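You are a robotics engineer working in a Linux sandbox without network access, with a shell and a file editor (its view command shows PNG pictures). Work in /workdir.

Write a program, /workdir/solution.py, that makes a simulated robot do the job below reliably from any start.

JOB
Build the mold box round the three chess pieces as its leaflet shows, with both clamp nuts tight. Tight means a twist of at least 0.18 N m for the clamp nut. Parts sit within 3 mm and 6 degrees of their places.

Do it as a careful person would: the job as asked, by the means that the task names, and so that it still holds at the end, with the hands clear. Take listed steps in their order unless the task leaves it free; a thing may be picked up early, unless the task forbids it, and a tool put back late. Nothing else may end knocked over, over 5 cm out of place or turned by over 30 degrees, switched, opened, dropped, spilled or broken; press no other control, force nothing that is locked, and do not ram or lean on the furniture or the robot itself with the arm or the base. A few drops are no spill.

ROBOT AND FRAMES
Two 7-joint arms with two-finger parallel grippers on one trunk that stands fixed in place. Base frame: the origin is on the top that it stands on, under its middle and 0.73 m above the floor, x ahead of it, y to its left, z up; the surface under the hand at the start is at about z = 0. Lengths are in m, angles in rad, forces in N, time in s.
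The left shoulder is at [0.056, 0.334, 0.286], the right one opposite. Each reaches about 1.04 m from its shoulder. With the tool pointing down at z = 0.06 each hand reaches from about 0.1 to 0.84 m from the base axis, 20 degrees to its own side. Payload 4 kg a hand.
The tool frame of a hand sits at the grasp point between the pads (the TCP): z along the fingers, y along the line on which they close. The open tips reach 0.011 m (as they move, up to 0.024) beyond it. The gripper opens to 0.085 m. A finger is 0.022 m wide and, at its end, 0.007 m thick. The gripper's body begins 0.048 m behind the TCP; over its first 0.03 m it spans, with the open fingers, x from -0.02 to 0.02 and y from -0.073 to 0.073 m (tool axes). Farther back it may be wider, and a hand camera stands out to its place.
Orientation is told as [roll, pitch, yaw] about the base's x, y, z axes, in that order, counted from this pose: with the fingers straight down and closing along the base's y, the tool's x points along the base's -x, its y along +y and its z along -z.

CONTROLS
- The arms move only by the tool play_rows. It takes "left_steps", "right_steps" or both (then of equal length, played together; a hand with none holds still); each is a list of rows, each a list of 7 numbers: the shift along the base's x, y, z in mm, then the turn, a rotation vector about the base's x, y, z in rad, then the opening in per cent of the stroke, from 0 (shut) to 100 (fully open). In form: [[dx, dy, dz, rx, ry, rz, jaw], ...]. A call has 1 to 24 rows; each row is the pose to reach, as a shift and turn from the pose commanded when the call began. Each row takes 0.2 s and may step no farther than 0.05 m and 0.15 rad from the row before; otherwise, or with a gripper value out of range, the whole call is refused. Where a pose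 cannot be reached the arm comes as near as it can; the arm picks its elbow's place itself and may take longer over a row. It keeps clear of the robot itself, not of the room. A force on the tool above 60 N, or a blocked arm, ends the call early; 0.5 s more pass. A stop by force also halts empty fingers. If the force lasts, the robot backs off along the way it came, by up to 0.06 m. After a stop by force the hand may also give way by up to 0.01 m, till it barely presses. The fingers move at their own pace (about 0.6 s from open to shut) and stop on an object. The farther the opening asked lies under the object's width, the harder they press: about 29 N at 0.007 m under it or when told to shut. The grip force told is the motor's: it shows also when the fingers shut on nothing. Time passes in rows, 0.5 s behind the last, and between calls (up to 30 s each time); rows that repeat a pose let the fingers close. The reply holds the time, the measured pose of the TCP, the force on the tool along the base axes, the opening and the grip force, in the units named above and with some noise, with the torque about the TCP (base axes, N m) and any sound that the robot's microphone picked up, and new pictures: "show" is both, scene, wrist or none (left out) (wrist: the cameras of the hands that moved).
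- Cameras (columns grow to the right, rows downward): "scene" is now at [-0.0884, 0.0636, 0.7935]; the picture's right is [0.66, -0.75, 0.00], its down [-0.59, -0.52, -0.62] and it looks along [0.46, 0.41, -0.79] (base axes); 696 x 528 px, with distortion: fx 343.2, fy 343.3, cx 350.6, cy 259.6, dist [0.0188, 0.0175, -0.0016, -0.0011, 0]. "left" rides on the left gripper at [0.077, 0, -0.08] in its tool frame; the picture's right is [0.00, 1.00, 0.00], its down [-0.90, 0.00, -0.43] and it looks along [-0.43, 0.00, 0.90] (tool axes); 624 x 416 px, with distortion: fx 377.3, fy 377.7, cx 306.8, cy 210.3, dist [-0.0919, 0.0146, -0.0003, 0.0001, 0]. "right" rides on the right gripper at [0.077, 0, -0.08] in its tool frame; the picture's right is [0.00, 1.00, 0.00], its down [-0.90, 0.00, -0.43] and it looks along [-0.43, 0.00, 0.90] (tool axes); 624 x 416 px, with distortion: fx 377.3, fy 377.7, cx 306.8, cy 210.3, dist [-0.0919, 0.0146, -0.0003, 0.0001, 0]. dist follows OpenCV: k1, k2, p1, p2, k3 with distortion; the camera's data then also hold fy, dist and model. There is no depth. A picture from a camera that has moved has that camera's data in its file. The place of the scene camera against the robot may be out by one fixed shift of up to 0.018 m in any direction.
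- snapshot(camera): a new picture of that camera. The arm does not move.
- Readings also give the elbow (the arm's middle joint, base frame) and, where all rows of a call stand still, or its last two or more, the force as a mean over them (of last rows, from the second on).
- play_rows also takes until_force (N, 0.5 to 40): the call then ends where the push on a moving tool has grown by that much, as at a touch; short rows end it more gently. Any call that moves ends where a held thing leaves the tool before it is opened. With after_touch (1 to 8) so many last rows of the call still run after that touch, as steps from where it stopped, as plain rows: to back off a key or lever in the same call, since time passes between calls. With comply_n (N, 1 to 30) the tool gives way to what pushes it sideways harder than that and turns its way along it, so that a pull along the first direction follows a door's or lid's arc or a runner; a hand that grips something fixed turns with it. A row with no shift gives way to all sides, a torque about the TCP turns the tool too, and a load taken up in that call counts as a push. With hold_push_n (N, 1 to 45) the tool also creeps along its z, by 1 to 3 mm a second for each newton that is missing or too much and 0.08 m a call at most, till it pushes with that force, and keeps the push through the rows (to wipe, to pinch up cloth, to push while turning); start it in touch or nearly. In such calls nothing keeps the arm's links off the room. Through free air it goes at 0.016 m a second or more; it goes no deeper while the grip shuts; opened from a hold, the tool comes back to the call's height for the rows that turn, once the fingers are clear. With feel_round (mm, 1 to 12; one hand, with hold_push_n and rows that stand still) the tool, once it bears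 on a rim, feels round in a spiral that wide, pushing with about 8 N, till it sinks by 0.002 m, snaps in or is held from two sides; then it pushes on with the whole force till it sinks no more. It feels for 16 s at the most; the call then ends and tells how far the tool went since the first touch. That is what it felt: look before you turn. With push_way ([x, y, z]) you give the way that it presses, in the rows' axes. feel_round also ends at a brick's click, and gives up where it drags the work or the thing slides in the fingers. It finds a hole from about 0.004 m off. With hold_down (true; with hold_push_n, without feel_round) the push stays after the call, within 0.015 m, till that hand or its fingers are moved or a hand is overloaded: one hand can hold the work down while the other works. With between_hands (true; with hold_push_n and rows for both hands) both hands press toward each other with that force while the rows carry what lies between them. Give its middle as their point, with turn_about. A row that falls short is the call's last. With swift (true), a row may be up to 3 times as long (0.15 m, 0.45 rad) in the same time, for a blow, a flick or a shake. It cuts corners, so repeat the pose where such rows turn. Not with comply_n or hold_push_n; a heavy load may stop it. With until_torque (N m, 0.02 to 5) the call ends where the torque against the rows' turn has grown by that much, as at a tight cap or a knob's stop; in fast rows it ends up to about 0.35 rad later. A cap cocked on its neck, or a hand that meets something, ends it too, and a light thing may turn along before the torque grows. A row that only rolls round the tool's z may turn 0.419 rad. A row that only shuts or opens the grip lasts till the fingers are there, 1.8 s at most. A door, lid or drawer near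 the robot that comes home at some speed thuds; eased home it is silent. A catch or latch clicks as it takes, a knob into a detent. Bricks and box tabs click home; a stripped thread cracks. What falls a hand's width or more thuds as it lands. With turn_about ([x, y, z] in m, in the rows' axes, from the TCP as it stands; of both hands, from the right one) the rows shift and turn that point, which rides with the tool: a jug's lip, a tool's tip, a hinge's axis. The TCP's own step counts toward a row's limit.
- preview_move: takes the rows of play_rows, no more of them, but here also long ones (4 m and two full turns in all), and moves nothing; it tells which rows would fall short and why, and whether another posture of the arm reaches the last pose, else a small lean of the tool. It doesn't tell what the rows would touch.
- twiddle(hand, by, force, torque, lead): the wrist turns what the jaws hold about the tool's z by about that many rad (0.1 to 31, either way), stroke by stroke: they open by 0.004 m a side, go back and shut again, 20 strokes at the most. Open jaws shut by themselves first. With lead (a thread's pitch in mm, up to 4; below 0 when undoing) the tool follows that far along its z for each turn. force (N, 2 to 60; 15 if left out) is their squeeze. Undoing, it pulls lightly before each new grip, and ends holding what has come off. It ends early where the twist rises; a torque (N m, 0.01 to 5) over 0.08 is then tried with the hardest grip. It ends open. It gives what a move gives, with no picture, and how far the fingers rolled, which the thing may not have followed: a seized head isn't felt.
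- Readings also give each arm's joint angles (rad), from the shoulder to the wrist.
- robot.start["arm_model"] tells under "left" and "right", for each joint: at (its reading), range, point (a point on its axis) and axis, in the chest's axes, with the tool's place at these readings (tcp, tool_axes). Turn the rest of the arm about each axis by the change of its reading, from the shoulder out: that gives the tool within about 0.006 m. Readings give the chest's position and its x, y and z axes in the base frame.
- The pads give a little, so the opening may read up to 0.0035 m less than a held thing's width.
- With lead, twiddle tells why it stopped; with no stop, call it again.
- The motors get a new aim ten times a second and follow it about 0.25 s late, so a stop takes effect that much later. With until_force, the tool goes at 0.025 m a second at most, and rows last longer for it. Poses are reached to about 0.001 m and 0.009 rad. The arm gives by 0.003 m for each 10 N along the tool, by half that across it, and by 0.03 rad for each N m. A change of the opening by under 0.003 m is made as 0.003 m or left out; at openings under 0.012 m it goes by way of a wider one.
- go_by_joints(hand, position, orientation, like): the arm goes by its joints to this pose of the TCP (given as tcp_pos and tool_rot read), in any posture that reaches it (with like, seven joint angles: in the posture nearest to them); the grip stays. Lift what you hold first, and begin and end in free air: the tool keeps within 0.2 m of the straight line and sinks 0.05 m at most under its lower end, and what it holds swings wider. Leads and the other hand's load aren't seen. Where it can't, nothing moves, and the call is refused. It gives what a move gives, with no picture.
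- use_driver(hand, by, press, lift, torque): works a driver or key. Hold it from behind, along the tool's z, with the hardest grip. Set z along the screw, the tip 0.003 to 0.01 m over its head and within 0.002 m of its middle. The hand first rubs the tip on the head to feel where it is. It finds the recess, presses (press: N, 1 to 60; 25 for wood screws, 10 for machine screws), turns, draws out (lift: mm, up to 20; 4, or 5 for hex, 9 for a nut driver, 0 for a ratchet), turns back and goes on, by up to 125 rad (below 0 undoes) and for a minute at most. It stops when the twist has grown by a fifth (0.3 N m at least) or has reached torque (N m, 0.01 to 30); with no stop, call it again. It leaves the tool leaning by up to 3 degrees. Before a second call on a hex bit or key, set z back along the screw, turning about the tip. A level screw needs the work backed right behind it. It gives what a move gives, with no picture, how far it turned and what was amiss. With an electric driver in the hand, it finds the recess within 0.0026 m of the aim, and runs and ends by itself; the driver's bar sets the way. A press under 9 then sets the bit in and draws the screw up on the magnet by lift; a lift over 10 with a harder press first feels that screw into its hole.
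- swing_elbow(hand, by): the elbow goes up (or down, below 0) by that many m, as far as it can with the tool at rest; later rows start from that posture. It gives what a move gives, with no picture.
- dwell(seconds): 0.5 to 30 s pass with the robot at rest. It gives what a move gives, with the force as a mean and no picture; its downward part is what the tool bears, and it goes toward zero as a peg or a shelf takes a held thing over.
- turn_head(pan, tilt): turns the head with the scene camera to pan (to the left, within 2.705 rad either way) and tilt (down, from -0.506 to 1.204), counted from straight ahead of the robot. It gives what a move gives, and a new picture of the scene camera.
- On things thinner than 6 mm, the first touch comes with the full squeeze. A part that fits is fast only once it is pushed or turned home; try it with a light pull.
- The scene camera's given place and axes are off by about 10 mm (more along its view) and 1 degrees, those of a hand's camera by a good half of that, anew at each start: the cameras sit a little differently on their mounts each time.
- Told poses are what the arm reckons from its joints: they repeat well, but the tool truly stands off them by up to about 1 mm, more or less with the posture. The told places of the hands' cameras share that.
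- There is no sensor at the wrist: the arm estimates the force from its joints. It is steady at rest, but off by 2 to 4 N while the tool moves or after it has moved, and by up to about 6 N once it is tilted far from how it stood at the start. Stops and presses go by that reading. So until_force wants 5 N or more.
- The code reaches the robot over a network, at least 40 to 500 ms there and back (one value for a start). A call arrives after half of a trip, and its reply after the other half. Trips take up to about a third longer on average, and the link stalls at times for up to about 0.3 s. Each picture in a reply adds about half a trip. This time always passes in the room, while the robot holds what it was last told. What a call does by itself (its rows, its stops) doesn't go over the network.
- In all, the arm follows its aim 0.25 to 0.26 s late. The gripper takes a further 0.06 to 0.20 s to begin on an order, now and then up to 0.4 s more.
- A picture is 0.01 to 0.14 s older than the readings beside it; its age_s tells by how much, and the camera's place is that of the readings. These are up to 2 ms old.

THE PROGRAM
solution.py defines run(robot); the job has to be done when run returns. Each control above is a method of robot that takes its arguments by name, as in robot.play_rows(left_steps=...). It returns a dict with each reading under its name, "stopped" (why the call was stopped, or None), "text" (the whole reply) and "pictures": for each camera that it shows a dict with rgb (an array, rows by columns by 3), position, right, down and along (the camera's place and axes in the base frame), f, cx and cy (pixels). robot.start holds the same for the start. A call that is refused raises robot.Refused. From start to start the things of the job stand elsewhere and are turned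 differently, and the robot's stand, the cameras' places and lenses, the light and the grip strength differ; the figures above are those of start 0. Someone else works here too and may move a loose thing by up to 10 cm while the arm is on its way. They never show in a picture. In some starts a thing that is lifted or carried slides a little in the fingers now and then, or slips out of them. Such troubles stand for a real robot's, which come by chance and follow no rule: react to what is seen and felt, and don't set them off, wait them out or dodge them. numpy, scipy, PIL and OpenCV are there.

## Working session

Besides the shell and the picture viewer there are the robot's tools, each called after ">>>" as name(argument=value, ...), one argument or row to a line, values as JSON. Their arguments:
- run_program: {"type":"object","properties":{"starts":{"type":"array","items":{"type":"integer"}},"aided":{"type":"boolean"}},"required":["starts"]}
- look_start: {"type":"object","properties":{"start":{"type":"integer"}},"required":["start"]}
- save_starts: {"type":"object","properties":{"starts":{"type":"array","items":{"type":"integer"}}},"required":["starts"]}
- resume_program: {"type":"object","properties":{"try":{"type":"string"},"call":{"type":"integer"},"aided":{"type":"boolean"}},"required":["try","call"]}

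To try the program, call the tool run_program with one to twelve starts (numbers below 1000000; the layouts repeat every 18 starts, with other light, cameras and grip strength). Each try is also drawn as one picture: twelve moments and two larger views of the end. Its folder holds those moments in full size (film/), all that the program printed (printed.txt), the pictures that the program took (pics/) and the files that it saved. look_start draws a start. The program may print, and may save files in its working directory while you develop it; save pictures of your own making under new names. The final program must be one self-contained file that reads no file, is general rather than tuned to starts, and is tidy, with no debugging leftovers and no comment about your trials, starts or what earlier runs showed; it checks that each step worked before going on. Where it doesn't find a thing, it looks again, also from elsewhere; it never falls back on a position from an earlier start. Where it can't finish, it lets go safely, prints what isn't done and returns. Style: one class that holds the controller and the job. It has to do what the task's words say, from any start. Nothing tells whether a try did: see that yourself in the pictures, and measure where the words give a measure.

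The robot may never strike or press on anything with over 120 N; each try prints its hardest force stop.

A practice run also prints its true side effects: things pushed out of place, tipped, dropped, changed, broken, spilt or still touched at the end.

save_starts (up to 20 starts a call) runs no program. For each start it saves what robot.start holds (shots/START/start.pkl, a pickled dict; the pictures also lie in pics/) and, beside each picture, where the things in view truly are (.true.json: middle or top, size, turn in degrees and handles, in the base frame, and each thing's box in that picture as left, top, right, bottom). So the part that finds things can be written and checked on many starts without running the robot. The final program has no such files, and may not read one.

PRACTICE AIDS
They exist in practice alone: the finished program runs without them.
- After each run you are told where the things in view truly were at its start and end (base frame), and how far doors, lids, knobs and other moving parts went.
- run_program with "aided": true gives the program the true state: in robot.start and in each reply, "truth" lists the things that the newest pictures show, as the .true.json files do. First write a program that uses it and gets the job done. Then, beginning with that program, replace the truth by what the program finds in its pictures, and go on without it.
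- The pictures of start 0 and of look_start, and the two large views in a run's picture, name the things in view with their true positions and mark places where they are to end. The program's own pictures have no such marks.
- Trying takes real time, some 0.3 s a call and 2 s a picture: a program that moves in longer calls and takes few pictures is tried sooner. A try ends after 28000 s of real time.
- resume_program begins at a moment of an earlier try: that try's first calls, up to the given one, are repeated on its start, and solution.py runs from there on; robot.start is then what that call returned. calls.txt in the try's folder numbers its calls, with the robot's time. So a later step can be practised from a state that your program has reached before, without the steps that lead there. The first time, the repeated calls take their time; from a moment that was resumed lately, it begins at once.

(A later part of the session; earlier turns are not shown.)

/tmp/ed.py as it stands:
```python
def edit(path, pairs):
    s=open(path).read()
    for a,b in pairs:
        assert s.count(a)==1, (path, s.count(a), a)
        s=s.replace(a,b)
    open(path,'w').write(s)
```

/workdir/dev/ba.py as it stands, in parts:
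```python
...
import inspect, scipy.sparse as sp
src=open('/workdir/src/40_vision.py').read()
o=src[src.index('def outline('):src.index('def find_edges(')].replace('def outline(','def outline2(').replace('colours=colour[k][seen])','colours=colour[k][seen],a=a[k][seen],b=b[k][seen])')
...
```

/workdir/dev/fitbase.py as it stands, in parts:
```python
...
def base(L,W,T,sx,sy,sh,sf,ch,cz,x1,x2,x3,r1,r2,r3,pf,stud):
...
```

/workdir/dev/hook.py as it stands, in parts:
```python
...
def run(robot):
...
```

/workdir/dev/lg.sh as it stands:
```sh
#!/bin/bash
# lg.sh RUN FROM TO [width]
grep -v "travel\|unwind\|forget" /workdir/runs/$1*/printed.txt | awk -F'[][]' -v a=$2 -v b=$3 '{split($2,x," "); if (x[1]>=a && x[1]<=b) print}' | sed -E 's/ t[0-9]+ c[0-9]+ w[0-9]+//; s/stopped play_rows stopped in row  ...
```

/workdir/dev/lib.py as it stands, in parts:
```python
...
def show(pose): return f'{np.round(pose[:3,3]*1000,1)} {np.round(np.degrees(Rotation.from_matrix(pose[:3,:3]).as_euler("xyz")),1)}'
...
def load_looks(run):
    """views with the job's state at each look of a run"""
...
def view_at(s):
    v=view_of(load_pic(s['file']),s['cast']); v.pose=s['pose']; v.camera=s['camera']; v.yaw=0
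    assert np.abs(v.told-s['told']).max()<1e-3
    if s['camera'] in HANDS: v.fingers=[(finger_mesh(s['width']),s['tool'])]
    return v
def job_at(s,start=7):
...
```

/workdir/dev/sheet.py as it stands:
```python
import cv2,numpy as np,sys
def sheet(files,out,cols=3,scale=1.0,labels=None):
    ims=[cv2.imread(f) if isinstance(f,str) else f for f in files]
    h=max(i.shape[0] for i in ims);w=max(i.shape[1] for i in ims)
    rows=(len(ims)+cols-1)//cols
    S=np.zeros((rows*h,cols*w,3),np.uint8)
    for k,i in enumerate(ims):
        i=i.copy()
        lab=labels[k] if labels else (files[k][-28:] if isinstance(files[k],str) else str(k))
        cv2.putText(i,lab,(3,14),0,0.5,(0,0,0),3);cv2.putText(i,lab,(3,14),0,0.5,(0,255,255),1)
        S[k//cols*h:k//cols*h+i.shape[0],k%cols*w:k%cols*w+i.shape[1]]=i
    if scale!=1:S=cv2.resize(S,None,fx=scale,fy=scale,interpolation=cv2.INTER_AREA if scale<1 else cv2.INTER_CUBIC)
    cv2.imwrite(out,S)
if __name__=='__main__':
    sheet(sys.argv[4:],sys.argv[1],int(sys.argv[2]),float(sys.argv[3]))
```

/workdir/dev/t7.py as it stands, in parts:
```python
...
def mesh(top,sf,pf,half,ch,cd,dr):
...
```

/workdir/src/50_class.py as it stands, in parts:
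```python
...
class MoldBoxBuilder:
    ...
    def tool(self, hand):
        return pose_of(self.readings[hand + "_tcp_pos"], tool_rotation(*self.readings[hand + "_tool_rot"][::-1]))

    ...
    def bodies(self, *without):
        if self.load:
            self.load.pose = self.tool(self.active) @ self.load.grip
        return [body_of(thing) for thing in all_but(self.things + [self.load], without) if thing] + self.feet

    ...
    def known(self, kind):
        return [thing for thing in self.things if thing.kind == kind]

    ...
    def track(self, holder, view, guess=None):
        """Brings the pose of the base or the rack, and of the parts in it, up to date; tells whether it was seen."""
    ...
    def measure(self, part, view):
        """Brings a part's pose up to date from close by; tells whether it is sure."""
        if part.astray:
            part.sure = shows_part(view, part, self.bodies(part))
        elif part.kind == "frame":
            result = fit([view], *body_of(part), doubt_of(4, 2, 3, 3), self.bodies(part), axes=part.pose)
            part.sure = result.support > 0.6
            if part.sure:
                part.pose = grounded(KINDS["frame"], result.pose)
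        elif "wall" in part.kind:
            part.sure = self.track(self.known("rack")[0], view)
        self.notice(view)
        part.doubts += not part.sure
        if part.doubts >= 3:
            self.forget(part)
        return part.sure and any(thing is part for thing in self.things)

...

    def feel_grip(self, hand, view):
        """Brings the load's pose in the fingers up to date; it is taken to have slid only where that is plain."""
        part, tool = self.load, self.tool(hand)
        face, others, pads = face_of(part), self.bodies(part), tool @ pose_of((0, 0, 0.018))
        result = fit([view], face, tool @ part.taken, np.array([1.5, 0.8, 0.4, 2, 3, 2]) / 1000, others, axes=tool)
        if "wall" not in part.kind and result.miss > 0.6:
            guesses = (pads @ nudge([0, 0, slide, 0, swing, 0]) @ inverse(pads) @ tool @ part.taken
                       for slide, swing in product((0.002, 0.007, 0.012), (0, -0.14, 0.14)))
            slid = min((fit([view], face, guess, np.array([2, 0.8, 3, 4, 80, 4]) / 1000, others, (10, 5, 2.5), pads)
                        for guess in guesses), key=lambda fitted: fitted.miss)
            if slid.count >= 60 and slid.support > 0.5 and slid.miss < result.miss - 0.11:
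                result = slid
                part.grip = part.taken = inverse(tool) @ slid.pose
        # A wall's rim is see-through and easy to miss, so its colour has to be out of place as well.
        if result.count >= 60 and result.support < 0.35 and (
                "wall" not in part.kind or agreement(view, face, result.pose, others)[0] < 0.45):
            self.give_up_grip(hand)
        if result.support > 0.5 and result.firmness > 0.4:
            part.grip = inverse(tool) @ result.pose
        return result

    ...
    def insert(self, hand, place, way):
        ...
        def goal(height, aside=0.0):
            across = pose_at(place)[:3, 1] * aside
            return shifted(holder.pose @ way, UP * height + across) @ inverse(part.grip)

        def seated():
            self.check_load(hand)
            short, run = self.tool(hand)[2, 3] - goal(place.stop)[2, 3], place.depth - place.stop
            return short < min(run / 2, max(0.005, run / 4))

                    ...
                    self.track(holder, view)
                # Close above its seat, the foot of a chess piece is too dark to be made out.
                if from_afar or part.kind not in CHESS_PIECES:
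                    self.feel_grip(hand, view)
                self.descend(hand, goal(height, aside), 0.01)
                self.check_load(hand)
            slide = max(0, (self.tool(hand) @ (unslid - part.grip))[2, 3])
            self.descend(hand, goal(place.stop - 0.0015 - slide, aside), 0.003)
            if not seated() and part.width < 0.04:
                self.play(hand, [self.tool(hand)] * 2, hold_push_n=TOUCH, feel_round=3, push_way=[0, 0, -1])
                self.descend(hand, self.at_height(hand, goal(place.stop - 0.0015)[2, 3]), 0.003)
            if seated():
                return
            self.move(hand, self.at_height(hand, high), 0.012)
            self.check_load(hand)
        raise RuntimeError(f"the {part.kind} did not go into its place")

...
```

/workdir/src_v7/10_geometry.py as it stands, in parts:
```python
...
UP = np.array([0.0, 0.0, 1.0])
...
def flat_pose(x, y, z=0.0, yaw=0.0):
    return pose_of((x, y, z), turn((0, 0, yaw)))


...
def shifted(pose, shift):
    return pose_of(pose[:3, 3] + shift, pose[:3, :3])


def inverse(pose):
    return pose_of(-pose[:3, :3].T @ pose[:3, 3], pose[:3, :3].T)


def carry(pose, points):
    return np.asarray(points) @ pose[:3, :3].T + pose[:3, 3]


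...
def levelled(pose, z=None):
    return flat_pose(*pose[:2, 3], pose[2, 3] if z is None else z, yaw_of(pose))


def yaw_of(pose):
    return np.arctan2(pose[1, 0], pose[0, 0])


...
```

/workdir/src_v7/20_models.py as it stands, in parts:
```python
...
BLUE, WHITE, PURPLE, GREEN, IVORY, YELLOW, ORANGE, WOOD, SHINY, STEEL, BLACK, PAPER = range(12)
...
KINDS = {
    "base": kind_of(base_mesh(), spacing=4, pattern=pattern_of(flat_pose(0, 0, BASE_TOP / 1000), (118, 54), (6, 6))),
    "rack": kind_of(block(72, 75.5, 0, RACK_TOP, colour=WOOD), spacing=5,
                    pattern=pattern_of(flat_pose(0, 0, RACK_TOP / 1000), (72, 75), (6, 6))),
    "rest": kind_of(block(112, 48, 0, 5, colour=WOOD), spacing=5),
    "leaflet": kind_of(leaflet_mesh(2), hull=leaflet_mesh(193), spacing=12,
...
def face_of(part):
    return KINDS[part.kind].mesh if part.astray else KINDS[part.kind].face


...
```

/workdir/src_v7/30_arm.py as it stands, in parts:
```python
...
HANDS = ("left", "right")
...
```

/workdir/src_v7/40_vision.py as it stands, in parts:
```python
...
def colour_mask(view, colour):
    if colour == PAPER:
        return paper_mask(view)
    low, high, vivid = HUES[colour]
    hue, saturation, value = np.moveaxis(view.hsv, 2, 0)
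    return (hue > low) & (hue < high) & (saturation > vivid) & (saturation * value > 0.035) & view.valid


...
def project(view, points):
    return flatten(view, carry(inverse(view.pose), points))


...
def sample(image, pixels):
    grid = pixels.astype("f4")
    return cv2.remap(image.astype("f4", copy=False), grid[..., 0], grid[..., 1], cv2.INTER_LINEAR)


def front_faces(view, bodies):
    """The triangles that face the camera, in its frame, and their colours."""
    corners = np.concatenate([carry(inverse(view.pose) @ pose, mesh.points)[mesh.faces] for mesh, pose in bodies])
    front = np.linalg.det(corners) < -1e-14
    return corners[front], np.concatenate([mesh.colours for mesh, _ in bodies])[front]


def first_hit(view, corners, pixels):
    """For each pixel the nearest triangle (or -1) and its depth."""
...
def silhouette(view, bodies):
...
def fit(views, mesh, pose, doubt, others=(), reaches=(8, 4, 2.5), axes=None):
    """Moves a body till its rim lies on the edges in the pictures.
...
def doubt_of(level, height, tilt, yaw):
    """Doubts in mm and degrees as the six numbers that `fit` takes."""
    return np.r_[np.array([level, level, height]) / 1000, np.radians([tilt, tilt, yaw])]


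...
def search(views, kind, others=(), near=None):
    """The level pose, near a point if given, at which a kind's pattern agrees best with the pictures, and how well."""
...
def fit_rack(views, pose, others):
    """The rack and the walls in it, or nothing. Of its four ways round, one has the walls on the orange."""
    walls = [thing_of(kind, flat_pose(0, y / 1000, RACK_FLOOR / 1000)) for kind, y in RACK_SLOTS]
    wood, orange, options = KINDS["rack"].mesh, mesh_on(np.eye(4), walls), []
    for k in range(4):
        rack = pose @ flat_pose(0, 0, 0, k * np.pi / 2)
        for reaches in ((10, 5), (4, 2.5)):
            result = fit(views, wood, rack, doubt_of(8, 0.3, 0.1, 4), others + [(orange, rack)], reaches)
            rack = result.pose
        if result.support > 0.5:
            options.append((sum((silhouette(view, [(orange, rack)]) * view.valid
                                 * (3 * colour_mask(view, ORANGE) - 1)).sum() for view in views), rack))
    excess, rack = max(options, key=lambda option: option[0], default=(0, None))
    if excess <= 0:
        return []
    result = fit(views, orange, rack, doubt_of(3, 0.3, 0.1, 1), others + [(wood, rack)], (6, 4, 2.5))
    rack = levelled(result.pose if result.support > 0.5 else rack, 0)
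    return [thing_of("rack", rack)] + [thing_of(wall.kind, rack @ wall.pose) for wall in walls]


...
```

```bash
cd /workdir; sed -n 25,120p src/50_class.py; sed -n '/^def place_of/,$p' src/20_models.py; cat src/00_head.py | sed -n 1,70p
```

```text
    def __init__(self, robot):
        self.robot = robot
        self.readings = dict(robot.start)
        chest = pose_of(robot.start["chest position"], np.array(robot.start["chest axes"]).T)
        self.arms = {hand: arm_of(robot.start["arm_model"][hand], chest) for hand in HANDS}
        self.trunk, self.feet = trunk_cloud(self.arms.values()), trunk_bodies(self.arms.values())
        self.parked = {hand: self.arm_cloud(hand) for hand in HANDS}
        self.jaws = {hand: STROKE for hand in HANDS}
        self.casts = {camera: [] for camera in HANDS + ("scene",)}
        self.mounts = {}
        self.active = None
        self.load = None
        self.table, self.base = thing_of("table", np.eye(4)), thing_of("base", np.eye(4))
        self.seats = leaflet_seats(self.base)
        self.things, self.overview, self.album = [], [], []
        self.area, self.radius = np.zeros((0, 2)), KIT_RADIUS
        self.last_seen = {}
        self.failed, self.layovers = [], []
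        self.upset = False
        self.clamped = self.tight = False

    # ---- Controller ----

    def call(self, control, **arguments):
        try:
            reply = getattr(self.robot, control)(**arguments)
        except self.robot.Refused as refusal:
            raise RuntimeError(f"{control} was refused: {refusal}") from refusal
        self.readings.update(reply)
        return reply

    def tool(self, hand):
        return pose_of(self.readings[hand + "_tcp_pos"], tool_rotation(*self.readings[hand + "_tool_rot"][::-1]))

    def joints(self, hand):
        return np.array(self.readings[hand + "_joint angles"])

    def width(self, hand):
        return self.readings[hand + "_gripper_width"]

    def row(self, hand, pose, opening):
        step = step_between(self.tool(hand), pose)
        return np.r_[1000 * step[:3], step[3:], 100 * opening / STROKE].tolist()

    def play(self, hand, poses, **options):
        """Plays one row for each pose; tells whether the hand got to the last."""
        for batch in np.array_split(np.array(poses), (len(poses) + 23) // 24):
            rows = [self.row(hand, pose, self.jaws[hand]) for pose in batch]
            stopped = self.call("play_rows", **{hand + "_steps": rows}, **options)["stopped"]
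            if stopped or (np.abs(step_between(self.tool(hand), batch[-1])) > [0.005] * 3 + [0.04] * 3).any():
                return False
        return True

    def follow_path(self, hand, path, stride=0.03):
        return self.play(hand, paced(path, stride, True) + path[-1:])

    def move(self, hand, goal, stride=0.03):
        return self.follow_path(hand, line(self.tool(hand), goal), stride)

    def descend(self, hand, goal, stride=0.005):
        """Goes straight to a pose, or to where the hand or its load first bears on something."""
        return self.play(hand, paced(line(self.tool(hand), goal), stride, False), until_force=TOUCH)

    def at_height(self, hand, z):
        return shifted(self.tool(hand), UP * (z - self.tool(hand)[2, 3]))

    def set_jaws(self, hand, opening):
        self.jaws[hand] = min(opening, STROKE)
        self.play(hand, [self.tool(hand)] * 2)

    def hand_boxes(self, hand):
        return gripper_boxes(self.load.width if self.load else self.jaws[hand])

    def flight(self):
        tops = [height_of(KINDS[part.kind], part.pose)[1] for part in self.things if part.astray]
        return max(FLIGHT, max(tops, default=0) + 0.012)

    def headroom(self, hand, pose):
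        """How far the hand and its load are above the height of flight."""
        low = lowest(pose, self.hand_boxes(hand))
        if self.load:
            low = min(low, height_of(KINDS[self.load.kind], pose @ self.load.grip)[0])
        return low - self.flight()

    def rise(self, hand):
        """Takes the hand straight up to the height of flight."""
        short = -self.headroom(hand, self.tool(hand))
        if short > 0.002:
            self.move(hand, shifted(self.tool(hand), UP * short), 0.015)

    def arm_cloud(self, hand):
        tool, elbow = self.tool(hand), self.readings[hand + "_elbow"]
        wrist = carry(tool, (0, 0, -0.31))
        return np.vstack([rod(self.arms[hand].shoulder, elbow, 0.07), rod(elbow, wrist, 0.06),
                          rod(wrist, carry(tool, (0, 0, -0.08)), 0.11)])

def place_of(kind, holder, pose, depth=0.0, stop=0.0, astray=False):
    """A place for a part, at a pose on a holder. It meets its guide `depth` above that and is let go at `stop`.

    The toll is the cost of getting on from there to a seat.
    """
    return SimpleNamespace(kind=kind, holder=holder, pose=pose, depth=depth, stop=stop, astray=astray, part=None,
                           threaded=kind == "nut" and stop > 0, toll=0.0)


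def pose_at(place):
    return place.holder.pose @ place.pose


def leaflet_seats(base):
    """The places on the mold base, in the order of the leaflet's steps."""
    def seat(kind, x, y, z, quarter_turns, mouth, stop=None):
        return place_of(kind, base, flat_pose(x / 1000, y / 1000, z / 1000, quarter_turns * np.pi / 2),
                        (mouth - z) / 1000, ((stop or z) - z) / 1000)

    return ([seat(kind, x, 0, POCKET_FLOOR, 0, BASE_TOP) for kind, (x, _) in POCKETS.items()]
            + [seat("post", a * SOCKET_X, b * SOCKET_Y, SOCKET_FLOOR, k, BASE_TOP) for k, (a, b) in enumerate(CORNERS)]
            + [seat("short wall", x, 0, BASE_TOP, 1, WALL_TOP - 1, WALL_RELEASE) for x in (-SOCKET_X, SOCKET_X)]
            + [seat("long wall", 0, y, BASE_TOP, 0, WALL_TOP - 1, WALL_RELEASE) for y in (-SOCKET_Y, SOCKET_Y)]
            + [seat("frame", 0, 0, WALL_TOP, 0, STUD_TOP)]
            + [seat("nut", x, 0, FRAME_TOP, 0, STUD_TOP, THREAD_TOP) for x in (-STUD_X, STUD_X)])


def rack_places(rack, name, stance):
    """The slots of the rack that take a wall in this stance."""
    kind = KINDS[name]
    return [place_of(name, rack, resting(kind, stance, (0, y / 1000, RACK_FLOOR / 1000)),
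                     (RACK_TOP - RACK_FLOOR) / 1000, astray=stance[2, 2] < 0.9)
            for other, y in RACK_SLOTS if np.abs(stance[0]) @ kind.half < KINDS[other].half[0] + 0.001]
"""Builds the mold box round the three chess pieces.

The order is the leaflet's: chess pieces, corner posts, walls, top frame, clamp nuts.
Parts are found by their colour and measured by fitting their outlines in the pictures
of the hand cameras, which are first calibrated on the mold base. Each part is looked at
before it is taken, again in the hand over its seat, and once more after it is let go.
"""
from functools import cache
from itertools import product
from types import SimpleNamespace

import cv2
import numpy as np
from scipy.optimize import least_squares
from scipy.spatial import Delaunay, KDTree
from scipy.spatial.transform import Rotation
```

```bash
cd /workdir; sed -n '/def watch_base/,/def measure/p;/def fill/,$p' src/50_class.py
```

```text
    def watch_base(self, views):
        """Adds a picture of the whole base to some views; the base is searched for if it has been moved."""
        for distance in (0.3, 0.36, 0.42):
            view = self.look_at(self.base.pose[:3, 3], distance, unlike=views)
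            if view is not None:
                views.append(view)
                if self.track(self.base, view) or self.track(self.base, view, levelled(self.find_base(view).pose, 0)):
                    return view
        raise RuntimeError("the mold base was not found")

    def sits(self, seat, view):
        """Whether a picture shows a seat's part in place, or None where too little of it is in sight."""
        part, others = seat.part, self.bodies(seat.part)
        if "wall" in seat.kind:
            return shows_wall(view, part, others)
        result = fit([view], KINDS[seat.kind].face, part.pose, doubt_of(1.5, 0.5, 0.5, 1.5), others, (6, 3, 2.5))
        if result.count < 40:
            return None
        return bool(result.support > 0.45 and apart(result.pose, part.pose) < 0.0025)

    def looks_right(self, view, newest):
        """Whether a picture shows the newest part in its seat, and no other one out of place."""
        return self.track(self.base, view) and self.sits(newest, view) and not any(
            self.sits(seat, view) is False for seat in all_but(self.seats, [newest]) if seat.part)

    def inspect(self):
        """Looks at the parts on the base; a seat whose part is plainly not in it is free again."""
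        seats, views = [seat for seat in self.seats if seat.part], []
        verdicts, covered = [[] for _ in seats], any(seat.kind == "frame" for seat in seats)
        for _ in range(3):
            view = self.watch_base(views)
            for seat, said in zip(seats, verdicts):
                said.append(True in said or self.sits(seat, view))
            if all(True in said or (covered and False not in said) for said in verdicts):
                return
        for seat, said in zip(seats, verdicts):
            if True not in said and said.count(False) >= 2:
                print(f"a {seat.kind} is not in its seat")
                self.forget(seat.part)
                seat.part, self.clamped, self.tight = None, False, False

    # ---- Planning ----

    def hover_over(self, kind, pose, grasp, width):
        """The tool's pose over a grasp, high enough for the part to clear everything."""
        low = min(lowest(pose @ grasp, gripper_boxes(width)), height_of(kind, pose)[0])
        return shifted(pose @ grasp, UP * (self.flight() - low))

    def handling(self, hand, kind, pose, grasp, width, room, cloud):
        """The strain of holding a part at a pose in this grasp and of the way up from there, and the posture."""
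        opening = min(width + room, STROKE)
        cost, joints = self.strain(hand, pose @ grasp, opening, cloud)
        if cost < np.inf:
            cost = max(cost, self.strain(hand, self.hover_over(kind, pose, grasp, width), opening, cloud)[0])
        return cost, joints

    def mistrust(self, hand, pose):
        """How like a grasp is to those that went wrong, in the side it comes from and in the turn of the hand."""
        return sum(0.5 * np.exp(10 * pose[:3, 2] @ other[:3, 2] - 10)
                   + (used == hand) * np.exp(4 * np.trace(pose[:3, :3].T @ other[:3, :3]) - 12)
                   for used, other in self.failed if apart(pose, other) < 0.02)

    def toll(self, part, place):
        """The cost of taking a part to a place; it grows each time that one has been put down there on its way.

        A part astray is first stood up, for a sure grasp; only a wall may go straight to its seat if need be.
        """
        if part.astray and place.holder is self.base:
            return AWKWARD if "wall" in part.kind else np.inf
        return place.toll + 2 * sum(np.allclose(pose_at(place), pose, atol=0.02) for pose in self.layovers)

    def plan(self, parts, places, gone=(), enough=0.0, memo=None, cramped=False):
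        """The easiest way to take one of the parts to one of the places, or None; a cost under `enough` will do."""
        if not places:
            return None
        kind, grasps = KINDS[parts[0].kind], grasps_of(parts[0].kind, cramped)
        ways = [(place, place.pose @ way) for place in places for way in kind.turns[:1 if cramped else None]]
        ends = [shifted(place.holder.pose @ way, UP * place.stop) for place, way in ways]
        leans = np.array([leans_of(grasps, end, 0, 0.01 if place.threaded else MOST_LEAN, 0.7 if cramped else 0.1)
                          + self.toll(parts[0], place) for end, (place, _) in zip(ends, ways)])
        picks, clouds, memo, best = [], {}, {} if memo is None else memo, SimpleNamespace(cost=np.inf)

        def arrival(hand, n, k, w):
            key = hand, n, ((ends[w] @ grasps.poses[k]).round(3) + 0.0).tobytes()
            if key not in memo:
                memo[key] = self.handling(hand, kind, ends[w], grasps.poses[k], grasps.widths[k], kind.room,
                                          clouds[hand, n])
            return memo[key]

        for (n, part), hand in product(enumerate(parts), self.mounts):
            floor = height_of(kind, part.pose)[0] if part.astray else 0
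            clouds[hand, n] = self.cloud(hand, [part, *gone])
            for twist in [0] if part.astray else kind.twists:
                costs = leans_of(grasps, part.pose, floor, MOST_LEAN, 0.7) + grasps.poor + 4 * abs(twist)
                bounds, twist = costs + leans.min(0) + 0.4, flat_pose(0, 0, 0, twist)
                picks += [(bounds[k], costs[k], hand, n, twist, k) for k in np.flatnonzero(bounds < np.inf)]
        for bound, cost, hand, n, twist, k in sorted(picks, key=lambda pick: pick[0]):
            if best.cost <= max(bound, enough):
                break
            part, grasp, width = parts[n], grasps.poses[k], grasps.widths[k]
            if enough and all(arrival(hand, n, k, w)[0] == np.inf for w in np.flatnonzero(leans[:, k] < np.inf)):
                continue
            strain, joints = self.handling(hand, kind, part.pose @ twist, grasp, width, grasps.room, clouds[hand, n])
            if strain == np.inf:
                continue
            cost += strain + self.effort(hand, joints) + self.mistrust(hand, part.pose @ twist @ grasp)
            for w in np.argsort(leans[:, k]):
                if cost + leans[w, k] + 0.2 >= best.cost:
                    break
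                strain, posture = arrival(hand, n, k, w)
                total = cost + leans[w, k] + strain + (0.04 * np.abs(posture - joints).max() if strain < np.inf else 0)
                if total < best.cost:
                    best = SimpleNamespace(cost=total, hand=hand, part=part, grasp=twist @ grasp, twist=twist,
                                           width=width, opening=min(width + grasps.room, STROKE), cramped=cramped,
                                           place=ways[w][0], way=ways[w][1])
        return best if best.cost < np.inf else None

    def plan_for(self, parts, seats):
        """A plan to take a part to a seat, or else to a stop from where it can be brought nearer to one."""
        name, goals, plan = parts[0].kind, list(seats), self.plan(parts, seats)
        gone, memo = parts if len(parts) == 1 else [], {}
        for stance in KINDS[name].stances if plan is None or plan.cost > AWKWARD else ():
            stops = self.stops(name, stance, gone)
            for stop in stops:
                onward = self.plan([thing_of(name, pose_at(stop), stop.astray)], goals, gone, AWKWARD, memo)
                stop.toll = onward.cost if onward else np.inf
            stops = [stop for stop in stops if stop.toll < np.inf]
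            detour = self.plan(parts, stops)
            if detour:
                return detour if plan is None or detour.cost < plan.cost - 1 else plan
            goals += stops
        return plan

    def plan_step(self, seats):
        """A plan for one of a step's parts. Those astray come first, but may wait if they are not on the base."""
        names = dict.fromkeys(seat.kind for seat in seats)
        groups = [[part] for part in self.loose(*names) if part.astray]
        groups += filter(None, ([part for part in self.loose(name) if not part.astray] for name in names))
        for parts in groups:
            plan = self.plan_for(parts, [seat for seat in seats if seat.kind == parts[0].kind])
            if plan or (parts[0].astray and box_gap(self.base.pose, KINDS["base"].box, [middle_of(parts[0])]) < 0.01):
                break
        plan = plan or self.plan_to_free(parts[0])
        if plan is None:
            for part in parts:
                self.forget(part)
            raise RuntimeError(f"there is no way to take the {parts[0].kind}")
        return plan

    def plan_to_free(self, part):
        """A plan to lift a part out of a cramped spot as it lies, or else to take a neighbour out of its way."""
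        def gap(other):
            return box_gap(other.pose, KINDS[other.kind].box, carry(part.pose, KINDS[part.kind].cloud), 0.07)

        near = [other for names in SMALL_PARTS.values() for other in self.loose(*names) if gap(other) < 0.07]
        for thing in [part] + sorted(all_but(near, [part]), key=gap):
            plan = self.plan([thing], self.table_places(thing.kind, thing.pose[:3, :3], [thing], 12), cramped=True)
            if plan:
                return plan
        return None

    def stops(self, name, stance, gone):
        """Free places where a part can be put down in a stance: a wall on edge in the rack, all else on the table."""
        if "wall" not in name or abs(stance[2, 1]) > 0.5:
            alike_all_round = stance[2, 2] > 0.9 and len(KINDS[name].turns) == ROUND
            return self.table_places(name, stance, gone, 1 if alike_all_round else 6)
        racks = self.known("rack")
        cloud = self.cloud(None, gone + racks)
        return [place for rack in racks for place in rack_places(rack, name, stance)
                if box_gap(pose_at(place), KINDS[name].box, cloud) > 0.008]

    def table_places(self, name, stance, gone, bearings):
        """Free places on the table for a part in a stance, at so many bearings each."""
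        kind, cloud = KINDS[name], self.cloud(None, gone)
        poses = [resting(kind, turn((0, 0, 2 * np.pi * k / bearings)) @ stance, (*spot, 0))
                 for spot in self.free_spots(cloud) for k in range(bearings)]
        return [place_of(name, self.table, pose, astray=stance[2, 2] < 0.999 or "wall" in name)
                for pose in poses if box_gap(pose, kind.box, cloud) > 0.008]

    def free_spots(self, cloud):
        """A few points of the table among the kit's things that have room round them and are easy to reach."""
        marks = (np.arange(low, high, 0.015) for low, high in zip(self.area.min(0), self.area.max(0)))
        grid = np.dstack(np.meshgrid(*marks)).reshape(-1, 2)
        grid = grid[Delaunay(self.area).find_simplex(grid) >= 0]
        room = KDTree(cloud[cloud[:, 2] < 0.15, :2]).query(grid)[0]
        reach = np.abs([np.linalg.norm(grid - arm.shoulder[:2], axis=1) - 0.45 for arm in self.arms.values()])
        costs, spots = np.where(room > 0.03, reach.min(0) + 0.3 * reach.max(0) - 5 * room.clip(0, 0.08), np.inf), []
        while len(spots) < 6 and costs.min() < np.inf:
            spots.append(grid[costs.argmin()])
            costs[np.linalg.norm(grid - spots[-1], axis=1) < 0.07] = np.inf
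        return spots

    # ---- Handling ----

    def measure(self, part, view):
    def fill(self, seats):
        """Brings a part to one of a step's free seats, or one stop nearer to them, and checks the result."""
        plan = self.approach(seats)
        if plan is None:
            return
        hand, place = plan.hand, plan.place
        self.pick(plan)
        self.deliver(hand, place, plan.way)
        if place.threaded:
            self.twiddle(hand, 5, SNUG)
        elif place.stop:
            self.press_home(hand, place)
        self.rise(hand)
        if not place.part:
            self.layovers.append(pose_at(place))
        elif len(seats) == 1 or not self.looks_right(self.look(hand), place):
            self.inspect()

    def advance(self):
        """Does the next thing that the job needs; tells whether there was one."""
        steps = ([seat for seat in self.seats if seat.kind in step and seat.part is None] for step in STEPS)
        free = next(filter(None, steps), [])
        missing = [seat.kind for seat in free if self.missing(seat.kind)]
        unsure = [part for part in self.things if part.astray and not part.sure]
        if not self.mounts:
            self.get_bearings()
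        elif not len(self.area):
            self.survey()
        elif self.upset:
            self.let_go()
            self.inspect()
        elif unsure:
            self.examine([unsure[0].kind], np.tile(middle_of(unsure[0]), (64, 1)), unsure[0])
        elif missing:
            self.seek(missing[0])
        elif free:
            self.fill(free)
        elif not self.clamped:
            self.clamp()
            self.inspect()
        else:
            return False
        self.upset = False
        return True

    def run(self):
        troubles = []
        for _ in range(ROUNDS):
            try:
                if self.readings["t"] > TIME_LIMIT or not self.advance():
                    break
            except (RuntimeError, ValueError, cv2.error) as trouble:
                print(trouble)
                troubles.append(str(trouble))
                self.upset = True
                if len(troubles) >= SETBACKS or troubles[-4:] == 4 * troubles[-1:]:
                    break
        try:
            self.let_go()
            if self.active:
                self.park(self.active)
        except RuntimeError as trouble:
            print(trouble)
        undone = [f"a {seat.kind} is not in place" for seat in self.seats if seat.part is None]
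        undone += [] if self.tight else ["the clamp nuts were not felt to be tight"]
        print("Not done: " + "; ".join(undone) if undone else "The mold box is built and clamped.")


def run(robot):
    MoldBoxBuilder(robot).run()
```

```bash
cd /workdir; cp -r src src_v7b 2>/dev/null; sed -n '/^def sample/,/^def plain_mask/p;/^def shows_wall/,/^def fit_rack/p' src/40_vision.py; cat dev/x_drop.py
```

```text
def sample(image, pixels):
    grid = pixels.astype("f4")
    return cv2.remap(image.astype("f4", copy=False), grid[..., 0], grid[..., 1], cv2.INTER_LINEAR)


def front_faces(view, bodies):
    """The triangles that face the camera, in its frame, and their colours."""
    corners = np.concatenate([carry(inverse(view.pose) @ pose, mesh.points)[mesh.faces] for mesh, pose in bodies])
    front = np.linalg.det(corners) < -1e-14
    return corners[front], np.concatenate([mesh.colours for mesh, _ in bodies])[front]


def first_hit(view, corners, pixels):
    """For each pixel the nearest triangle (or -1) and its depth."""
    flat = flatten(view, corners)
    near = np.flatnonzero(((flat.max(1) >= pixels.min(0)) & (flat.min(1) <= pixels.max(0))).all(1)
                          | (corners[..., 2].min(1) < 0.001))
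    if not len(near):
        return np.full(len(pixels), -1), np.full(len(pixels), np.inf)
    rays = np.c_[(pixels - view.centre) / view.f, np.ones(len(pixels))].astype("f4")
    maps = np.linalg.inv(corners[near]).astype("f4")
    a, b, c = (rays @ maps[:, :, k].T for k in range(3))
    nearness = (a + b + c) * ((a >= 0) & (b >= 0) & (c >= 0))
    best = nearness.max(1)
    return np.where(best > 0, near[nearness.argmax(1)], -1), 1 / np.maximum(best, 1e-6)


def silhouette(view, bodies):
    mask = np.zeros(view.valid.shape, "u1")
    if bodies:
        corners = front_faces(view, bodies)[0]
        corners = corners[corners[..., 2].min(1) > 0.01]
        for triangle in np.round(flatten(view, corners) * 8).astype("i4"):
            cv2.fillConvexPoly(mask, triangle, 1, shift=3)
    return mask > 0


def plain_mask(view, colour, bodies):
def shows_wall(view, wall, others):
    """Whether a wall's top edge is where it should be, or None where it is hidden."""
    kind = KINDS[wall.kind]
    points = carry(wall.pose, np.linspace(-0.85, 0.85, 21)[:, None] * [kind.half[0], 0, 0] + 2 * kind.middle)
    points = points[in_sight(view, points, others)]
    if len(points) < 9:
        return None
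    depth = carry(inverse(view.pose), points)[:, 2].mean()
    orange = grown(colour_mask(view, ORANGE), int(np.ceil(0.0012 * view.f / depth)))
    return bool(sample(orange, project(view, points)[None]).mean() > 0.4)


def shows_part(view, part, others):
    """Whether a picture from close above bears out a loose part's pose, which is refined by it."""
    if "wall" in part.kind and not part.astray:
        return shows_wall(view, part, others) is not False
    result = fit([view], face_of(part), part.pose, doubt_of(1.2, 0.3, 0.1, 1), others, (6, 3, 2.5),
                 pose_of(middle_of(part)))
    if result.support > 0.6 and ("wall" not in part.kind or result.firmness > 0.4):
        part.pose = grounded(KINDS[part.kind], result.pose)
    return result.support > (0.3 if part.astray else 0.4) or result.count < 30


def fit_rack(views, pose, others):

# practice drops
_DROP = SimpleNamespace(rng=None, left=3, p=0.2, share=0.5)
_rise = MoldBoxBuilder.rise
def _rise_or_drop(self, hand):
    if _DROP.rng is None:
        _DROP.rng = np.random.default_rng(int(self.robot.start["pictures"]["scene"]["f"] * 1e4))
        if _DROP.rng.random() > _DROP.share: _DROP.left = 0
        _log("drops planned", _DROP.left)
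    if __import__("sys")._getframe(1).f_code.co_name == "pick" and _DROP.left and _DROP.rng.random() < _DROP.p:
        _DROP.left -= 1
        short = -self.headroom(hand, self.tool(hand)); poses = paced(line(self.tool(hand), shifted(self.tool(hand), UP * short)), 0.015, True)
        k = min(_DROP.rng.choice([4, 4, 6, 9]), len(poses) - 1); poses = poses[:k + 1] + [poses[k]] * 2
        self.call("play_rows", **{hand + "_steps": [self.row(hand, p, 0 if i < k else self.load.width + 0.006) for i, p in enumerate(poses)]})
        self.set_jaws(hand, 0); _log("DROPPED", self.load.kind, k)
        return
    _rise(self, hand)
MoldBoxBuilder.rise = _rise_or_drop
```

```bash
cd /workdir; python - <<'E'
exec(open('/workdir/dev/ed.py').read())
edit('/workdir/src/40_vision.py',[
('''def shows_part(view, part, others):''','''def wall_slide(view, mesh, pose):
    """How far a held wall has slid down, by where the orange of its top edge ends; nought if that end is hidden."""
    corners = carry(pose, mesh.points * [1, 0, 1])
    slides = np.arange(0, 0.016, 0.0005)
    pixels = project(view, corners[project(view, corners)[:, 1].argmax()] - slides[:, None] * UP)
    band = pixels[:, None] + np.arange(-7, 8)[:, None] * [1, 0]
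    first = (sample(colour_mask(view, ORANGE), band).max(1) > 0.5).argmax()
    hidden = first_hit(view, front_faces(view, view.fingers)[0], pixels)[0] >= 0
    hidden |= sample(view.valid, pixels[None]).ravel() < 0.9
    return 0.0 if hidden[:first + 1].any() else slides[first]


def shows_part(view, part, others):'''),
('''            rack = result.pose
        if result.support > 0.5:
            options.append((sum((silhouette(view, [(orange, rack)]) * view.valid
                                 * (3 * colour_mask(view, ORANGE) - 1)).sum() for view in views), rack))
    excess, rack = max(options, key=lambda option: option[0], default=(0, None))
    if excess <= 0:
        return []
    result = fit(views, orange, rack, doubt_of(3, 0.3, 0.1, 1), others + [(wood, rack)], (6, 4, 2.5))
    rack = levelled(result.pose if result.support > 0.5 else rack, 0)
''','''            rack = result.pose
        closer = fit(views, orange, rack, doubt_of(3, 0.3, 0.1, 1), others + [(wood, rack)], (6, 4, 2.5))
        rack = levelled(closer.pose if closer.support > 0.5 else rack, 0)
        if max(result.support, closer.support) > 0.5:
            options.append((sum((silhouette(view, [(orange, rack)]) * view.valid
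                                 * (3 * colour_mask(view, ORANGE) - 1)).sum() for view in views), rack))
    excess, rack = max(options, key=lambda option: option[0], default=(0, None))
    if excess <= 0:
        return []
'''),
])
E
cd dev; cat > t66.py <<'E'
from lib import *
from multiprocessing import Pool
def one(run):
    out=[]
    for s in load_looks(run):
        if s['load'] and 'wall' in s['load']['kind'] and s['camera'] in HANDS and s['tool'][2,3]<0.25:
            J=job_at(s,int(run.split('start')[1])); v=view_at(s); part=J.load; tool=s['tool']
            pose=tool@getattr(part,'taken',part.grip)
            r=fit([v],face_of(part),pose,np.array([1.5,0.8,0.4,2,3,2])/1000,J.bodies(part),axes=tool)
            d=wall_slide(v,KINDS[part.kind].mesh,pose); d2=wall_slide(v,KINDS[part.kind].mesh,r.pose)
            r2=fit([v],face_of(part),shifted(pose,-UP*d),np.array([1.5,0.8,0.4,2,3,2])/1000,J.bodies(part),axes=tool)
            f=lambda r:((inverse(tool)@r.pose-inverse(tool)@pose)[:3,3]*1000).round(1).tolist()+[round(float(r.support),2),round(float(r.miss),2)]
            out.append((part.kind,round(float(d)*1000,1),round(float(d2)*1000,1),f(r),f(r2),run,s['n'],round(s['width'],3)))
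    return out
if __name__=='__main__':
    runs=[d.split('/')[-1] for d in sorted(glob.glob('/workdir/runs/03[013478]_*'))]
    with Pool(2) as P: R=sum(P.map(one,runs),[])
    for kind in ('short wall','long wall'):
        Q=[r for r in R if r[0]==kind]
        print(kind,len(Q),np.percentile([r[1] for r in Q],[0,25,50,75,90,95,99,100]))
    for r in sorted(R,key=lambda r:-r[1])[:24]: print(r)
E
python t66.py
```

```text
short wall 313 [0.   0.   0.   0.5  1.5  2.   5.94 8.5 ]
long wall 253 [ 0.    0.    0.    0.    0.    0.    3.72 10.  ]
('long wall', 10.0, 11.0, [-1.5, -0.1, 0.0, 0.41, 1.27], [7.1, 0.0, 8.8, 0.44, 1.21], '033_start122', 336, 0.005)
('short wall', 8.5, 6.0, [2.9, 1.2, -0.0, 0.87, 0.4], [0.6, 1.3, 7.7, 0.78, 0.52], '038_start143', 237, 0.005)
('long wall', 8.0, 0.5, [0.1, -0.0, -0.4, 0.64, 0.79], [-6.3, 0.8, 6.1, 0.38, 1.36], '030_start104', 357, 0.062)
('short wall', 7.0, 4.5, [2.6, -0.1, 0.2, 0.78, 0.52], [0.4, -0.2, 7.0, 0.84, 0.45], '030_start94', 496, 0.005)
('short wall', 6.5, 4.5, [1.9, 0.5, 0.2, 0.89, 0.52], [-0.1, 0.6, 6.7, 0.81, 0.47], '034_start130', 382, 0.005)
('short wall', 6.0, 4.0, [2.1, -0.4, 0.3, 0.79, 0.63], [0.3, -0.5, 5.3, 0.84, 0.53], '034_start121', 389, 0.005)
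('short wall', 5.5, 1.5, [2.2, 0.3, 2.0, 0.68, 0.8], [0.9, 0.3, 4.2, 0.65, 0.82], '033_start129', 384, 0.005)
('short wall', 5.0, 1.0, [2.4, 0.3, 1.8, 0.81, 0.62], [1.0, 0.4, 4.0, 0.82, 0.6], '033_start129', 382, 0.005)
('short wall', 5.0, 3.0, [1.9, 0.5, 0.2, 0.7, 0.69], [0.4, 0.6, 4.3, 0.73, 0.64], '038_start143', 235, 0.005)
('long wall', 4.5, 0.0, [-0.3, 0.1, 0.0, 0.53, 1.06], [-4.3, 0.4, 4.1, 0.53, 1.02], '034_start130', 578, 0.062)
('long wall', 3.0, 0.0, [-0.9, 1.4, 0.2, 0.36, 1.29], [-4.7, 1.8, 3.0, 0.64, 0.8], '033_start123', 362, 0.062)
('short wall', 3.0, 0.0, [1.1, 0.6, 1.3, 0.74, 0.61], [0.3, 0.5, 3.4, 0.78, 0.59], '038_start132', 208, 0.005)
('short wall', 2.5, 0.5, [2.1, 1.1, 0.0, 0.77, 0.56], [1.4, 1.3, 1.0, 0.78, 0.55], '033_start126', 281, 0.005)
('short wall', 2.5, 0.5, [0.9, 0.0, 1.5, 0.93, 0.37], [0.4, 0.0, 2.4, 0.91, 0.39], '033_start129', 359, 0.061)
('short wall', 2.5, 0.5, [1.1, -0.4, 1.5, 0.91, 0.32], [0.5, -0.3, 2.3, 0.9, 0.33], '033_start129', 361, 0.061)
('short wall', 2.0, 0.5, [1.0, 0.3, 0.3, 0.76, 0.61], [0.7, 0.3, 0.9, 0.78, 0.62], '033_start124', 268, 0.005)
('short wall', 2.0, 1.0, [1.1, 0.5, 0.1, 0.7, 0.74], [0.7, 0.6, 0.9, 0.69, 0.79], '033_start124', 270, 0.005)
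('short wall', 2.0, 0.5, [2.0, 1.5, -0.3, 0.92, 0.45], [1.5, 1.5, 0.5, 0.87, 0.51], '033_start126', 283, 0.005)
('short wall', 2.0, 0.0, [0.1, -0.4, 0.9, 0.54, 0.9], [-0.4, -0.5, 1.6, 0.61, 0.87], '033_start128', 297, 0.062)
('short wall', 2.0, 0.5, [0.1, -0.2, 1.9, 0.9, 0.43], [-0.3, -0.2, 2.4, 0.9, 0.44], '033_start131', 441, 0.061)
('short wall', 2.0, 0.5, [0.4, -0.1, 1.6, 0.86, 0.44], [-0.0, -0.1, 2.1, 0.87, 0.42], '033_start131', 443, 0.061)
('short wall', 2.0, 0.0, [0.5, 0.7, 0.2, 0.7, 0.67], [-0.1, 0.6, 2.2, 0.73, 0.64], '038_start132', 210, 0.005)
('long wall', 1.5, 3.5, [-2.0, 0.5, -0.2, 0.95, 0.31], [1.1, 0.5, 1.5, 0.93, 0.36], '030_start104', 463, 0.005)
('long wall', 1.5, 4.0, [-1.9, 0.7, -0.3, 0.93, 0.31], [2.8, 0.7, 1.7, 0.91, 0.36], '030_start104', 465, 0.005)
```

```bash
cd /workdir/dev; cat > t67.py <<'E'
from lib import *
for run,n in [('030_start94',496),('034_start130',382),('034_start121',389),('033_start129',382),('033_start129',384),('033_start122',336),('033_start126',281)]:
    s=[s for s in load_looks(run) if s['n']==n][0]
    J=job_at(s,int(run.split('start')[1])); part=J.load; tool=s['tool']; pose=tool@getattr(part,'taken',part.grip)
    m=carry(pose,KINDS[part.kind].middle); ts=[t for t in (s['truth'] or []) if t['name']==part.kind]
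    t=min(ts,key=lambda t:np.linalg.norm(m-t['centre'])) if ts else None
    print(run,n,t and (1000*tool[:3,:3].T@(t['centre']-m)).round(1),t and t['tilt'],show(part.taken))
E
python t67.py; cd ..; for a in "030_start94 488 504" "034_start130 374 392" "034_start121 380 398" "033_start129 376 392"; do echo "== $a"; dev/lg.sh $a 170 | grep -E "picked|grip |TOUCH|feel|TROUBLE|inserted|delivered"; done
```

```text
030_start94 496 [0.1 0.9 6.4] 0 [-0.6 -0.2 72.6] [ 179.8    0.4 -180. ]
034_start130 382 [0.  0.7 6.5] 1 [ 0.2 -0.8 73.2] [ 179.8    0.2 -179.6]
034_start121 389 [-0.3 -0.4  5.2] 0 [ 0.8  0.5 72.2] [179.4   0.1   0.5]
033_start129 382 [ 1.2 -0.5  3.7] 180 [-0.2  0.  72.3] [-179.9    0.2   -0. ]
033_start129 384 [ 1.1 -0.6  3.7] 180 [-0.2  0.  72.3] [-179.9    0.2   -0. ]
033_start122 336 [-18.2  -0.2   9. ] 180 [-8.8  0.5  0.6] [  -0.1  -30.  -179.7]
033_start126 281 [ 1.7 -0.7  0.1] 90 [-0.3 -0.5 72.7] [-179.9   -0.     0.3]
== 030_start94 488 504
[494] picked short wall width 0.0047 grip [-0.6 -0.2 72.6] [ 179.8 0.4 -180. ]
[496] grip [ 2. -0.3 72.8] [ 180. 0.4 -180. ] 0.78 142 0.52 w 0.0047 err [-2.1 -1.6 6.2] yaw -0 tilt 0
[496] TROUBLE RuntimeError('the short wall has shifted in the fingers')
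[503] TOUCH row 7 [0.4409, 0.3428, 0.0814] [-2.9, 0.0, 0.9] 0.0023
[504] delivered short wall table [422.9 359.4 -19.9] [14.3 -0.2 42.6]
== 034_start130 374 392
[379] picked short wall width 0.0047 grip [ 0.2 -0.8 73.2] [ 179.8 0.2 -179.6]
[382] grip [ 2.1 -0.3 73.4] [-179.9 0.2 -179.5] 0.89 159 0.52 w 0.0047 err [-1.8 -0.8 6.3] yaw -0 tilt 1
[382] TROUBLE RuntimeError('the short wall has shifted in the fingers')
[386] TOUCH row 7 [0.4077, 0.3443, 0.0773] [-0.8, -0.4, 0.9] 0.0047
[387] delivered short wall table [422.6 361.8 -19.9] [ 14.3 -0.1 -48.2]
== 034_start121 380 398
[386] picked short wall width 0.0048 grip [ 0.8 0.5 72.2] [179.4 0.1 0.5]
[389] grip [ 2.9 0.1 72.5] [179.9 0.1 0.4] 0.79 148 0.63 w 0.0048 err [2.4 0. 4.9] yaw -1 tilt 0
[389] TROUBLE RuntimeError('the short wall has shifted in the fingers')
[395] TOUCH row 8 [0.2821, 0.1177, 0.0753] [-2.4, -2.2, 0.2] 0.0048
[396] delivered short wall table [304.5 123.7 -20. ] [-14.2 -0.1 97.3]
== 033_start129 376 392
[380] picked short wall width 0.0048 grip [-0.2 0. 72.3] [-179.9 0.2 -0. ]
[382] grip [ 2.2 0.3 74.1] [-179.9 0. 0. ] 0.81 143 0.62 w 0.0048 err [ 1.3 -0.8 1.9] yaw -0 tilt 180
[384] grip [ 2. 0.3 74.3] [-179.8 0. -0. ] 0.68 144 0.8 w 0.0048 err [ 1.2 -0.9 1.7] yaw 0 tilt 180
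[386] inserted short wall base [-1.2, -1.9, 3.6]
[387] delivered short wall base [320.5 411.1 16. ] [ 0. 0. -0.1]
```

```bash
cd /workdir; python - <<'E'
exec(open('/workdir/dev/ed.py').read())
edit('/workdir/src/50_class.py',[
('''            part.sure = self.track(self.known("rack")[0], view)
''','''            rack = self.known("rack")[0]
            part.sure = self.track(rack, view) or self.track(rack, view, rack.pose @ flat_pose(0, 0, 0, np.pi))
'''),
('''    def feel_grip(self, hand, view):
''','''    def note_slide(self, hand, slide):
        """Takes the load to hang that much lower in the fingers than it did."""
        tool, part = self.tool(hand), self.load
        part.grip = part.taken = inverse(tool) @ shifted(tool @ part.taken, -slide * UP)

    def feel_grip(self, hand, view):
'''),
('''        result = fit([view], face, tool @ part.taken, np.array([1.5, 0.8, 0.4, 2, 3, 2]) / 1000, others, axes=tool)
''','''        drop = wall_slide(view, face, tool @ part.taken) if "wall" in part.kind and part.width < 0.01 else 0.0
        if drop > 0.0032:
            self.note_slide(hand, drop)
        result = fit([view], face, tool @ part.taken, np.array([1.5, 0.8, 0.4, 2, 3, 2]) / 1000, others, axes=tool)
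'''),
('''            if not seated() and part.width < 0.04:
''','''            early = self.tool(hand)[2, 3] - goal(place.depth)[2, 3]
            # A wall that meets the posts too soon has slid, and would prise them apart if it were felt in.
            if "wall" in part.kind and holder is self.base and early > 0.003:
                self.note_slide(hand, early)
            elif not seated() and part.width < 0.04:
'''),
])
E
cd dev; cat > t68.py <<'E'
from lib import *
from multiprocessing import Pool
def one(run):
    L=load_looks(run)
    k=[i for i,s in enumerate(L) if any(t['kind']=='rack' for t in s['things'])]
    if not k: return run,'none'
    k=k[0]; views=[view_at(L[i]) for i in (k-2,k-1)]
    J=job_at(L[k-1],int(run.split('start')[1])); others=J.bodies()
    old=[t for t in L[k]['things'] if t['kind']=='rack'][0]['pose']
    pose,score=search(views,KINDS['rack'],others,J.base.pose[:3,3])
    new=fit_rack(views,pose,others)
    if not new: return run,'NOT FOUND',score
    d=inverse(old)@new[0].pose
    return run,round(float(np.linalg.norm(d[:3,3]))*1000,1),round(float(np.degrees(yaw_of(d))),1)
if __name__=='__main__':
    runs=[d.split('/')[-1] for d in sorted(glob.glob('/workdir/runs/03[013478]_*'))]
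    with Pool(2) as P: R=P.map(one,runs)
    print(len(R),[r for r in R if isinstance(r[1],str) or r[1]>0.3 or abs(r[2])>0.3])
E
time python t68.py
```

```text
68 [('030_start91', 'none'), ('038_start151', 0.3, -180.0)]
real	0m21.072s
user	0m38.668s
sys	0m0.540s
```

```bash
cd /workdir; cat dev/x_giveup.py; cat dev/build.sh; dev/lg.sh 034_start130 374 384 200
```

```text
# practice: treat some loads as shifted, and lay them down askew
_GU = SimpleNamespace(kinds=None)
_fg = MoldBoxBuilder.feel_grip
def _feel_or_give_up(self, hand, view):
    result = _fg(self, hand, view)
    if _GU.kinds is None:
        rng = _GU.rng = np.random.default_rng(int(self.robot.start["pictures"]["scene"]["f"] * 1e4) + 1)
        _GU.kinds = [rng.choice(["rook", "bishop", "pawn", "post"]), rng.choice(["short wall", "long wall"])] + ["frame"] * (rng.random() < 0.3)
    if self.load.kind in _GU.kinds:
        _GU.kinds.remove(self.load.kind); _log("GIVE UP", self.load.kind)
        try: self.give_up_grip(hand)
        finally:
            home = self.load.home
            if self.load.kind != "frame":
                axis = home.pose[:3, 0] if "wall" in self.load.kind else (home.pose @ inverse(self.load.grip))[:3, 1]
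                home.pose = pose_of(home.pose[:3, 3], turn(axis * _GU.rng.choice([-1, 1]) * (0.25 if "wall" in self.load.kind else 0.6)) @ home.pose[:3, :3])
    return result
MoldBoxBuilder.feel_grip = _feel_or_give_up
#!/bin/bash
cd /workdir; cat src/*.py > solution.py; for h in "$@"; do cat dev/$h >> solution.py; done; python3 -c "import ast;ast.parse(open('solution.py').read())"
[376] shows short wall True [0. 0. 0.] err [ 0.7 -0. 0. ] yaw 0 tilt 0
[379] picked short wall width 0.0047 grip [ 0.2 -0.8 73.2] [ 179.8 0.2 -179.6]
[382] track base True [322.8 574.2 0. ] [ 0. 0. -77.9] err [ 0.8 0.2 -0.5] yaw 0 tilt 0
[382] grip [ 2.1 -0.3 73.4] [-179.9 0.2 -179.5] 0.89 159 0.52 w 0.0047 err [-1.8 -0.8 6.3] yaw -0 tilt 1
[382] GIVE UP short wall
[382] TROUBLE RuntimeError('the short wall has shifted in the fingers')
```

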